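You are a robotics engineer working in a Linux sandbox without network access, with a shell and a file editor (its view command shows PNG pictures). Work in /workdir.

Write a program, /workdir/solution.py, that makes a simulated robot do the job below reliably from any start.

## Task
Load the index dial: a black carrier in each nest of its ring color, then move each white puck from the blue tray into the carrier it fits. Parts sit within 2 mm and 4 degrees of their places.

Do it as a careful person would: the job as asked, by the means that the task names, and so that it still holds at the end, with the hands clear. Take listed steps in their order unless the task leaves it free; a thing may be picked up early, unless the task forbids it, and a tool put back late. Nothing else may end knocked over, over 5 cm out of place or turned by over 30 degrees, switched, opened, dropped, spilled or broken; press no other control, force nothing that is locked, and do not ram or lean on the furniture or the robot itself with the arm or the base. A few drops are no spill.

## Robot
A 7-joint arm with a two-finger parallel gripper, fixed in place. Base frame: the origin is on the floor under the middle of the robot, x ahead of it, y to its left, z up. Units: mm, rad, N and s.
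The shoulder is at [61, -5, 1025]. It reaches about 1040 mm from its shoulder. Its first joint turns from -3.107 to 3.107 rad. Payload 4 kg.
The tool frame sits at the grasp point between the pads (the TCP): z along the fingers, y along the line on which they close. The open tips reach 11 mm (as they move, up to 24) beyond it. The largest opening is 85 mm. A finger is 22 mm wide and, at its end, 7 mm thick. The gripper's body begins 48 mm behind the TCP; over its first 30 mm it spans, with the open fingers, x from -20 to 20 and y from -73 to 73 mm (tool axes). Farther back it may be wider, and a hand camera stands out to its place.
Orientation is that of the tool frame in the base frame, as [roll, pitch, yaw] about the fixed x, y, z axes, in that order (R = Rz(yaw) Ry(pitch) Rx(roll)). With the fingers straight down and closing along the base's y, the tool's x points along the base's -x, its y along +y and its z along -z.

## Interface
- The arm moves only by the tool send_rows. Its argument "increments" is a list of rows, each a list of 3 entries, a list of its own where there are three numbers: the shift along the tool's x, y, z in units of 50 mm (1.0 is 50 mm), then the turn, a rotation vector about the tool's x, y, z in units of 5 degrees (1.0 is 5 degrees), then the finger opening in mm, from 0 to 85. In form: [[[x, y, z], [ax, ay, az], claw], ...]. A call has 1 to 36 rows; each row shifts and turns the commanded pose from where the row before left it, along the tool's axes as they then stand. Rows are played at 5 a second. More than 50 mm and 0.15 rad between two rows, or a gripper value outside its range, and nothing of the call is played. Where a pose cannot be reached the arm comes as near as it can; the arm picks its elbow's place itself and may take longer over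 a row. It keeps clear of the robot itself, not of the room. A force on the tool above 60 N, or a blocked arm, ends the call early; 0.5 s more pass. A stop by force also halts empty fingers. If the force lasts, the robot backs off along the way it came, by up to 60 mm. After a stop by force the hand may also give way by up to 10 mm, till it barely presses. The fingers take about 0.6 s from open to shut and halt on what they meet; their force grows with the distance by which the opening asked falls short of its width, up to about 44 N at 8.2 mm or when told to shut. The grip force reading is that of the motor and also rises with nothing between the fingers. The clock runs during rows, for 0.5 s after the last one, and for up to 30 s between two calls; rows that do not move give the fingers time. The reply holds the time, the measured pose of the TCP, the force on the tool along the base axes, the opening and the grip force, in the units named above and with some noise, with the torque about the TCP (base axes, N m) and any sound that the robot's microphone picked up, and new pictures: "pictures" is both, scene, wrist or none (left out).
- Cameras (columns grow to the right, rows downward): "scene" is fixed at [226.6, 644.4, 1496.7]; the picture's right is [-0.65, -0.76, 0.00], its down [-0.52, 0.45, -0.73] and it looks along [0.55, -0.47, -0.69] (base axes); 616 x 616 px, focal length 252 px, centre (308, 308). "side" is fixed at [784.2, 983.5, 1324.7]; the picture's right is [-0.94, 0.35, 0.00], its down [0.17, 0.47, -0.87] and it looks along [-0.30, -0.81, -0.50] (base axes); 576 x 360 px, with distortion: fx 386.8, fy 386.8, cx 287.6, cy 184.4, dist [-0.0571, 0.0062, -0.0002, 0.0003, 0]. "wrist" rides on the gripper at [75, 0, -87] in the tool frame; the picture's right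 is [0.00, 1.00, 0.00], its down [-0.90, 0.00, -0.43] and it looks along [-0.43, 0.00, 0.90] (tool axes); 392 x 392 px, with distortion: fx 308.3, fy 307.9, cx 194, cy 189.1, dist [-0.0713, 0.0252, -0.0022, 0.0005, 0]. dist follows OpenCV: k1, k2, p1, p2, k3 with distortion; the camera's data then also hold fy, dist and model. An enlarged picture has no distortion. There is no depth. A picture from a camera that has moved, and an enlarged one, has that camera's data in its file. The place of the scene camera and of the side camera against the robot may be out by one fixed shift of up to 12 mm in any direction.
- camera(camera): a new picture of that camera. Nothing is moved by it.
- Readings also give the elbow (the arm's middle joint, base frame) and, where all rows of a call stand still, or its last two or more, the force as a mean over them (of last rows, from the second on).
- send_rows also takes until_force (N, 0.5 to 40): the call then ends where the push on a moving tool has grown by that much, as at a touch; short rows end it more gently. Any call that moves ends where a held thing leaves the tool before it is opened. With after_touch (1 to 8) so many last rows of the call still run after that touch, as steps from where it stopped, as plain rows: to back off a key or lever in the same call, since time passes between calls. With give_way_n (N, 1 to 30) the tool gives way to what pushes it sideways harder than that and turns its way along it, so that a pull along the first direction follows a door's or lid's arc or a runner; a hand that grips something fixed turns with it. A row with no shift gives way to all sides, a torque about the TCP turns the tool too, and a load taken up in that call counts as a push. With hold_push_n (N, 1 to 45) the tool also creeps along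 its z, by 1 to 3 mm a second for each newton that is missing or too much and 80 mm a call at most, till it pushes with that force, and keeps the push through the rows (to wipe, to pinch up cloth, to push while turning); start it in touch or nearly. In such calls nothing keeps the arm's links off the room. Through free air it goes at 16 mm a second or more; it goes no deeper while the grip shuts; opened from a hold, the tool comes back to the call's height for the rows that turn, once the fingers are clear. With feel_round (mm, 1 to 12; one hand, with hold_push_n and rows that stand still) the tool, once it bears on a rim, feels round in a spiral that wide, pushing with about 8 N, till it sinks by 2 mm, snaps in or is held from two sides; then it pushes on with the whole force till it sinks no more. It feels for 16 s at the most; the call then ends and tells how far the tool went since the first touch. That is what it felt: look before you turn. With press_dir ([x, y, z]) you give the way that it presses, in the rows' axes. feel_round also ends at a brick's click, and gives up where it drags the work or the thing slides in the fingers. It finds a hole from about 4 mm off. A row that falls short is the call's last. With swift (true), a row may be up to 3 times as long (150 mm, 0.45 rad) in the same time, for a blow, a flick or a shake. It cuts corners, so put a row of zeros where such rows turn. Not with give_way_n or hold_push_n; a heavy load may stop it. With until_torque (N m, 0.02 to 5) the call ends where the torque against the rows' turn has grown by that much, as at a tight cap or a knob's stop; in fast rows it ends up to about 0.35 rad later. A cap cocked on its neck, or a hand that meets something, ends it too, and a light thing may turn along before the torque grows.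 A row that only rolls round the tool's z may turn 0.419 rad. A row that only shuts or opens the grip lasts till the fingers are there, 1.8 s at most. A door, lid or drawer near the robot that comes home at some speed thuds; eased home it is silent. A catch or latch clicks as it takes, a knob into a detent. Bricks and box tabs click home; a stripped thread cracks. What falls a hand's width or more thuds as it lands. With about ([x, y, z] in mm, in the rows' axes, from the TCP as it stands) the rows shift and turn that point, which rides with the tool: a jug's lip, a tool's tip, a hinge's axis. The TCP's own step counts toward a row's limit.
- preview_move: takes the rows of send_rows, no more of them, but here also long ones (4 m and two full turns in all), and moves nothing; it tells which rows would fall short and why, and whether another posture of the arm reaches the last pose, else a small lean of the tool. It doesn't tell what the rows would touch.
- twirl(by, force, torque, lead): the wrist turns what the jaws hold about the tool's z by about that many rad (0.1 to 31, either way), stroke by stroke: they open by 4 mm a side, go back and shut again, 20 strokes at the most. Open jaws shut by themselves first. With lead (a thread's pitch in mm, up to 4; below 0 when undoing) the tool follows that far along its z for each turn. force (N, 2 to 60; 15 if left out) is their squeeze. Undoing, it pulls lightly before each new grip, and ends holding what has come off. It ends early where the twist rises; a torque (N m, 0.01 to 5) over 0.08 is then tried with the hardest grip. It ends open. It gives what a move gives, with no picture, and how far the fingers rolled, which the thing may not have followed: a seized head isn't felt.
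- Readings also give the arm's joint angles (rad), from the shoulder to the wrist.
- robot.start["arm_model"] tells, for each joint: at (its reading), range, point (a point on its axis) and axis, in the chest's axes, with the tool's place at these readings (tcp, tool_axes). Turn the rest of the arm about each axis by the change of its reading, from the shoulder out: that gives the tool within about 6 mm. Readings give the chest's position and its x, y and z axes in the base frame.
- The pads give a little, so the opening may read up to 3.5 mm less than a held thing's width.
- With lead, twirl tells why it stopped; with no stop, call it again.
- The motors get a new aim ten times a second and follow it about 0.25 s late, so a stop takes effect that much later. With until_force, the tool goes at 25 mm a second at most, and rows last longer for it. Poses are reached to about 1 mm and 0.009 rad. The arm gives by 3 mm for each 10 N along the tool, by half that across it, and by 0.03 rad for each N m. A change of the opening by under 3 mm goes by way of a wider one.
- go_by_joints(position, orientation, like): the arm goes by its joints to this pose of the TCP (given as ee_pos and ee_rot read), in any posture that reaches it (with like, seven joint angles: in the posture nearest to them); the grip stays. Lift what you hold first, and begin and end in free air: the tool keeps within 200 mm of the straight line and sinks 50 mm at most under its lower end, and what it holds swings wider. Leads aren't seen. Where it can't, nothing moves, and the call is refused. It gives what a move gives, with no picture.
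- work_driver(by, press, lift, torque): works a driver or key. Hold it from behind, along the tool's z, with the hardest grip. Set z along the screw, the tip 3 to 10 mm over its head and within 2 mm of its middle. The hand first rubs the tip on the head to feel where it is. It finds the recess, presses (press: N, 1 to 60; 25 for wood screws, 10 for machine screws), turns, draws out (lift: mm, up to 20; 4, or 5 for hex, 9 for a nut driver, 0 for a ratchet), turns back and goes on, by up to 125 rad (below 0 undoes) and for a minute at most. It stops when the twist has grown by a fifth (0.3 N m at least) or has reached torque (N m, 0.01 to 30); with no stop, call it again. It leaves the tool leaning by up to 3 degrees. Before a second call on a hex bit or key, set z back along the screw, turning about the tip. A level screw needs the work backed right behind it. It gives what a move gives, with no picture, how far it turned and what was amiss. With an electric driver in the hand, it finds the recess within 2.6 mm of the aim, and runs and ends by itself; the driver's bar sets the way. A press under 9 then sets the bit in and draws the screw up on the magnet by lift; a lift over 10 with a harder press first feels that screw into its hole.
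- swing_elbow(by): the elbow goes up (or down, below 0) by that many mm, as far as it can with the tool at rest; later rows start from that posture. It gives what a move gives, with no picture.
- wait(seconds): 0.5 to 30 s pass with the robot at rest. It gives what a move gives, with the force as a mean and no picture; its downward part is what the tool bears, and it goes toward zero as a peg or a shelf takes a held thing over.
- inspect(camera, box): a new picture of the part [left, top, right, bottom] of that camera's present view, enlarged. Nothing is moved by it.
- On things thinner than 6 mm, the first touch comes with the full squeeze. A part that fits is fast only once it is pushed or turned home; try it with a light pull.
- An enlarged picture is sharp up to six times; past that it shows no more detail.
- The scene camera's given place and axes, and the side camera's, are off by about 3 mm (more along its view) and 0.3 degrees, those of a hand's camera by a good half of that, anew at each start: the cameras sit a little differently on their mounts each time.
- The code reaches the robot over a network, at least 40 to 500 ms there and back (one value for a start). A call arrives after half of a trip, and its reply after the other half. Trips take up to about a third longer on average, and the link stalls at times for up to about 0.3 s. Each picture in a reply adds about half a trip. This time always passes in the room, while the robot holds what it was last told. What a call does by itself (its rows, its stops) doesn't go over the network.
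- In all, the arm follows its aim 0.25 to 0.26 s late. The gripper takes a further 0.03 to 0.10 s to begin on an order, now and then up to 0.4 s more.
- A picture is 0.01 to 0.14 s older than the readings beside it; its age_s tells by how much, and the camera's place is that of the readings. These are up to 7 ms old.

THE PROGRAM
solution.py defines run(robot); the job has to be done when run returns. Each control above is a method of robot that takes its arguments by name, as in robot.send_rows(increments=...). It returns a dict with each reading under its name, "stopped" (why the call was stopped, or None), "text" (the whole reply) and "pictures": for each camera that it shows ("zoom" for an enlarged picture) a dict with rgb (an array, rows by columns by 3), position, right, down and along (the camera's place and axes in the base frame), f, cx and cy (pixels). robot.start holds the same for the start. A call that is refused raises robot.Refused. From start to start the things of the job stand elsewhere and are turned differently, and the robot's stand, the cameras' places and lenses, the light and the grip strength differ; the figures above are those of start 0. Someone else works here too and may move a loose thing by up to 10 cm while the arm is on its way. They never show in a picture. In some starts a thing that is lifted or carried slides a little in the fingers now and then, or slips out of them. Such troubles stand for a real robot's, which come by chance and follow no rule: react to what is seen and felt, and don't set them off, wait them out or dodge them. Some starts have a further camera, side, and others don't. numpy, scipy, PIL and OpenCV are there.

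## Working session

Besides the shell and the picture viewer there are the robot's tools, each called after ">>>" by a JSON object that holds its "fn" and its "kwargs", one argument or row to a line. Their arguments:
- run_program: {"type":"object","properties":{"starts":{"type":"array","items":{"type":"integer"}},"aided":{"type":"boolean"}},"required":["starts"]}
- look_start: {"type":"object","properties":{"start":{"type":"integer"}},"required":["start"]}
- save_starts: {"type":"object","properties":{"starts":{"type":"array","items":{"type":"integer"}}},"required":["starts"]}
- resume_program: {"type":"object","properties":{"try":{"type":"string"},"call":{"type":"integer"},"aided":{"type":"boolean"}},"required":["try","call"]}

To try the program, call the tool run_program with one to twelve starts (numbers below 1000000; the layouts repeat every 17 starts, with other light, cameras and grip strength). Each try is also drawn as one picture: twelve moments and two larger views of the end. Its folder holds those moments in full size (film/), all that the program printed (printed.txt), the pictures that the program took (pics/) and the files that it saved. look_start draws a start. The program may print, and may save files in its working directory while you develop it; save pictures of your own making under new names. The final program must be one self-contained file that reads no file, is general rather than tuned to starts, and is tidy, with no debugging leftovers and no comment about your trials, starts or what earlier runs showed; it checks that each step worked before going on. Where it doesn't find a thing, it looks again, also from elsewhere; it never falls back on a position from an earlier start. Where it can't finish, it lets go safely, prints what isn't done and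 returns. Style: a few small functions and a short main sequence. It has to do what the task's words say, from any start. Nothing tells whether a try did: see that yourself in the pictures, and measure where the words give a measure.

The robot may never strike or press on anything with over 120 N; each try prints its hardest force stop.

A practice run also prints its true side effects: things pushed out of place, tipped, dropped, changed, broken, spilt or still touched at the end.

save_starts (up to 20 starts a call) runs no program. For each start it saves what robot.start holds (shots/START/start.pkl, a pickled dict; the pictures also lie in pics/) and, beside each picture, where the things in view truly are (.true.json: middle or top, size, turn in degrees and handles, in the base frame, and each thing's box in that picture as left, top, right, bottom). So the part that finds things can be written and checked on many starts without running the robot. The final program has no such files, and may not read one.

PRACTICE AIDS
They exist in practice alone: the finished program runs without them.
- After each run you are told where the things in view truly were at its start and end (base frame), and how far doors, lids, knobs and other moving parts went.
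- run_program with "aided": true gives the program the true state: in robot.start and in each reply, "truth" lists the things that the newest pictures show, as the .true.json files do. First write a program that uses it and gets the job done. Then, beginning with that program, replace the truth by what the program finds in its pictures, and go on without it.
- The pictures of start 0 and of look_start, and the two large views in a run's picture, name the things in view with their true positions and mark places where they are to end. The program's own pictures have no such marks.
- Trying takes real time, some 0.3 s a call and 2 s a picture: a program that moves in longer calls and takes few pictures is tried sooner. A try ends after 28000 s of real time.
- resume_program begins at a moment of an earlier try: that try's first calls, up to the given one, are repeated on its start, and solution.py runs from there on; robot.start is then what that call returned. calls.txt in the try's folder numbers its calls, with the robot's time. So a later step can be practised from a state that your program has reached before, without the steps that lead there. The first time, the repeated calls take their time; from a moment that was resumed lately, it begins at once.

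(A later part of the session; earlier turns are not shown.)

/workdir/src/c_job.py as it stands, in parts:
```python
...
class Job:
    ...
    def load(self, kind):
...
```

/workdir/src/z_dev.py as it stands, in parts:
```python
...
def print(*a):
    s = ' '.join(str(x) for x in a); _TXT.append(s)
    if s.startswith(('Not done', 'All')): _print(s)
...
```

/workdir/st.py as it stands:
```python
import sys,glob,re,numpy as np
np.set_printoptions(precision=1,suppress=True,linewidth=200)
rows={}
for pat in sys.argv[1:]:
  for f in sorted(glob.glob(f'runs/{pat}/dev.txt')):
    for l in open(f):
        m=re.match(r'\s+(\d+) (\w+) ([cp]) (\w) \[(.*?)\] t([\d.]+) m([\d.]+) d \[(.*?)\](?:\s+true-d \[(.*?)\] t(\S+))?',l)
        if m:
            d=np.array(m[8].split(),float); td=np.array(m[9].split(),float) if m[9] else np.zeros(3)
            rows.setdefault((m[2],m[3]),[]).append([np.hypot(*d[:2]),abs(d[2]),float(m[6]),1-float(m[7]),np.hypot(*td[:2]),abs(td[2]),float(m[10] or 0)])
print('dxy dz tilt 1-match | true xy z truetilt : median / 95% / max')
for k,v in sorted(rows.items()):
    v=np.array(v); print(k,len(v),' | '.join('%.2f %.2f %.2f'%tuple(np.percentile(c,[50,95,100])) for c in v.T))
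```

```bash
cd /workdir && python3 st.py '017*'; for s in 55 56 60; do echo == $s; grep -h -B2 -A0 'lower False' runs/017_start$s/dev.txt | cut -c1-125; done
```

```text
dxy dz tilt 1-match | true xy z truetilt : median / 95% / max
('confirm', 'c') 59 0.32 0.58 1.08 | 1.20 1.82 2.10 | 0.10 0.40 0.60 | 0.00 0.00 0.00 | 0.63 1.15 1.42 | 1.10 1.81 2.10 | 0.00 0.00 0.00
('confirm', 'p') 55 0.32 0.45 0.51 | 0.40 1.42 2.80 | 0.10 1.33 2.40 | 0.00 0.04 0.19 | 0.54 1.00 1.22 | 0.40 1.10 2.30 | 0.00 0.00 2.00
('measure_held', 'c') 168 0.41 0.96 3.91 | 4.10 8.46 8.90 | 0.30 0.70 5.10 | 0.00 0.00 0.00 | 0.64 1.21 1.32 | 0.30 0.70 1.00 | 0.00 1.00 5.00
('measure_held', 'p') 171 0.61 4.31 6.36 | 4.10 8.30 8.70 | 1.10 1.80 2.60 | 0.25 0.82 0.89 | 0.81 5.53 9.00 | 0.40 7.20 13.10 | 1.00 39.00 39.00
('see_again', 'c') 117 0.32 0.55 0.64 | 0.60 1.80 2.10 | 0.10 0.30 0.50 | 0.00 0.00 1.00 | 0.71 1.43 75.72 | 0.20 0.80 0.90 | 0.00 0.00 0.00
('see_again', 'p') 110 0.44 1.09 12.06 | 0.30 1.05 15.90 | 1.15 2.45 3.20 | 0.12 0.25 0.82 | 0.94 1.55 85.70 | 0.30 0.70 16.40 | 0.00 0.00 2.00
('sits', 'c') 108 0.64 0.94 1.04 | 0.30 0.60 0.70 | 0.40 1.16 1.60 | 0.03 0.20 0.36 | 0.63 1.17 1.39 | 0.40 0.70 1.10 | 0.00 0.00 0.00
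('sits', 'p') 108 0.80 1.35 1.56 | 0.20 0.86 1.20 | 0.40 1.96 2.80 | 0.12 0.34 0.48 | 0.58 0.98 1.56 | 0.90 1.40 1.70 | 0.00 0.00 0.00
('size_up', 'c') 2 0.83 0.86 0.86 | 0.50 0.59 0.60 | 0.30 0.39 0.40 | 0.16 0.18 0.18 | 0.60 0.70 0.71 | 0.30 0.39 0.40 | 0.00 0.00 0.00
== 55
    263 measure_held p r [706.  -14.6 877.6] t0.9 m0.14 d [-3.1  3.3 -4.6]  true-d [ -4.1   5.4 -12.9] t39
  263 392 measure_held slide [0. 0. 0.] p r [-0.5  0.  10.5] t0.3 m0.75
  264 395 lower False gap [ 0.3  0.2 12. ]
--
    267 measure_held p r [712.3 -23.7 883.4] t1.1 m0.19 d [ 1.5 -3.8 -0.6]  true-d [ 0.3 -1.5 -8.1] t39
  267 397 measure_held slide [0. 0. 0.] p r [-0.5  0.  10.5] t0.3 m0.75
  268 399 lower False gap [ 0.2  0.9 12.1]
--
    271 measure_held p r [709.5 -18.  882.1] t0.2 m0.12 d [-0.7  1.3 -1.3]  true-d [-1.5  4.  -9.4] t39
  271 401 measure_held slide [0. 0. 0.] p r [-0.5  0.  10.5] t0.3 m0.75
  272 403 lower False gap [-0.6 -0.  12.3]
--
    275 measure_held p r [709.3 -18.  878.4] t0.6 m0.22 d [-1.3  0.7 -4.4]  true-d [ -2.7   3.1 -13.1] t39
  275 406 measure_held slide [0. 0. 0.] p r [-0.5  0.  10.5] t0.3 m0.75
  276 408 lower False gap [ 0.9  0.4 12.1]
== 56
    185 measure_held c g [603.5  12.6 879.7] t0.7 m1.00 d [-0.3 -0.1  8.1]  true-d [-0.4 -0.5  0.7] t1
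  185 293 measure_held slide [-0.3  0.  -0.1] c g [-0.7  0.   9.3] t0.4 m1.00
  188 298 lower False gap [1.4 0.3 2.6]
== 60
    166 measure_held c g [606.7 -35.7 876.7] t0.2 m1.00 d [-0.1 -0.3  7.4]  true-d [ 0.8 -0.7  0.7] t0
  166 318 measure_held slide [-0.1  0.   0.5] c g [-0.2  0.  10.6] t0.1 m1.00
  168 323 lower False gap [0.3 0.3 2.6]
```

```bash
cd /workdir && python3 - <<'E'
import pickle,numpy as np,cv2
L=pickle.load(open('runs/017_start55/log.pkl','rb'))
T=[]
for e in L:
    if e[0]=='call' and 252<=e[1]<=266:
        r=e[4]
        tr=[(t['centre'],t['tilt']) for t in r.get('truth') or [] if 'large test puck' in t['name'] and t['centre'][1]>-230]
        print(e[1],e[2],r.get('clock'),r.get('ee_pos'),r.get('gripper_width'),r.get('gripper_force'),r.get('wrist_force'),tr[:1])
        for p in r.get('pictures',{}).values(): T.append(p['rgb'])
cv2.imwrite('t_55.png',np.hstack(T)[...,::-1])
E
sed -n '/^  *25[0-9] /p;/^  *26[0-3] /p' runs/017_start55/dev.txt | cut -c1-125
```

```text
252 inspect None None None None None [([620.0, -167.0, 808.0], 2)]
253 send_rows 378.1 [589.9, -159.2, 917.4] 85.1 0.1 [-0.1, -0.2, -0.1] [([620.0, -167.0, 808.0], 2)]
254 camera None None None None None [([620.0, -167.0, 808.0], 2)]
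255 send_rows 381.8 [620.3, -165.9, 900.8] 58.3 0.0 [0.6, 0.0, 0.3] [([620.0, -167.0, 808.0], 2)]
256 inspect None None None None None [([620.0, -167.0, 808.0], 2)]
257 send_rows 385.6 [620.1, -166.1, 827.9] 58.3 0.0 [0.8, -0.2, -0.4] [([620.0, -167.0, 808.0], 2)]
258 inspect None None None None None [([620.0, -167.0, 808.0], 2)]
259 send_rows 387.4 [620.4, -166.5, 828.5] 47.7 29.5 [0.5, -1.7, 1.3] [([620.0, -167.0, 808.0], 2)]
260 send_rows 388.6 [620.4, -166.8, 828.5] 47.7 30.0 [0.7, 0.2, 1.0] [([620.0, -167.0, 808.0], 2)]
261 send_rows 390.2 [620.1, -166.8, 901.7] 47.7 29.5 [-0.3, 0.3, -0.9] [([619.0, -169.0, 882.0], 39)]
262 send_rows 392.4 [709.3, -18.4, 900.7] 47.7 29.5 [-0.5, -0.1, -0.4] [([710.0, -20.0, 881.0], 39)]
263 inspect None None None None None [([710.0, -20.0, 881.0], 39)]
264 send_rows 394.7 [711.4, -19.3, 881.6] 47.7 29.6 [-0.1, -1.2, 1.1] [([712.0, -21.0, 862.0], 39)]
265 send_rows 395.7 [710.1, -21.0, 902.2] 47.7 29.6 [0.3, -0.3, -1.0] [([711.0, -23.0, 882.0], 39)]
266 send_rows 396.7 [711.1, -20.3, 902.5] 47.7 29.5 [0.2, 0.0, -0.4] [([712.0, -22.0, 882.0], 39)]
    252 sits p y [596.3 -19.2 859.4] t0.3 m0.86 d [-0.2 -0.3  0.3]  true-d [-0.6 -0.2  0.9] t0
    254 confirm p r [ 619.7 -166.3  816.4] t0.1 m0.81 d [-0.2  0.4 -1.7]  true-d [-0.3  0.7 -1.1] t2
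  254 378 choose_grip yaw -90 lean 0 j [-0.131, 0.452, 0.225, 1.845, -0.26, 0.421, 0.236]
    256 see_again p r [ 620.1 -165.9  818. ] t0.4 m0.75 d [0.3 0.4 1.5]  true-d [0.1 1.  0.5] t2
    258 see_again p r [ 620.  -166.1  817.1] t0.4 m0.67 d [-0.  -0.2 -0.8]  true-d [ 0.1  0.9 -0.4] t2
  260 389 pick p r [-0.5  0.  10.5] t0.3 m0.75 w 47.7
    263 measure_held p r [705.9 -13.  882.8] t0.8 m0.11 d [-3.2  4.9 -7.3]  true-d [-4.   7.  -7.7] t39
    263 measure_held p r [706.2 -13.2 882. ] t0.9 m0.17 d [-2.9  4.8 -4.1]  true-d [-3.8  6.7 -8.5] t39
    263 measure_held p r [706.  -14.6 877.6] t0.9 m0.14 d [-3.1  3.3 -4.6]  true-d [ -4.1   5.4 -12.9] t39
  263 392 measure_held slide [0. 0. 0.] p r [-0.5  0.  10.5] t0.3 m0.75
```

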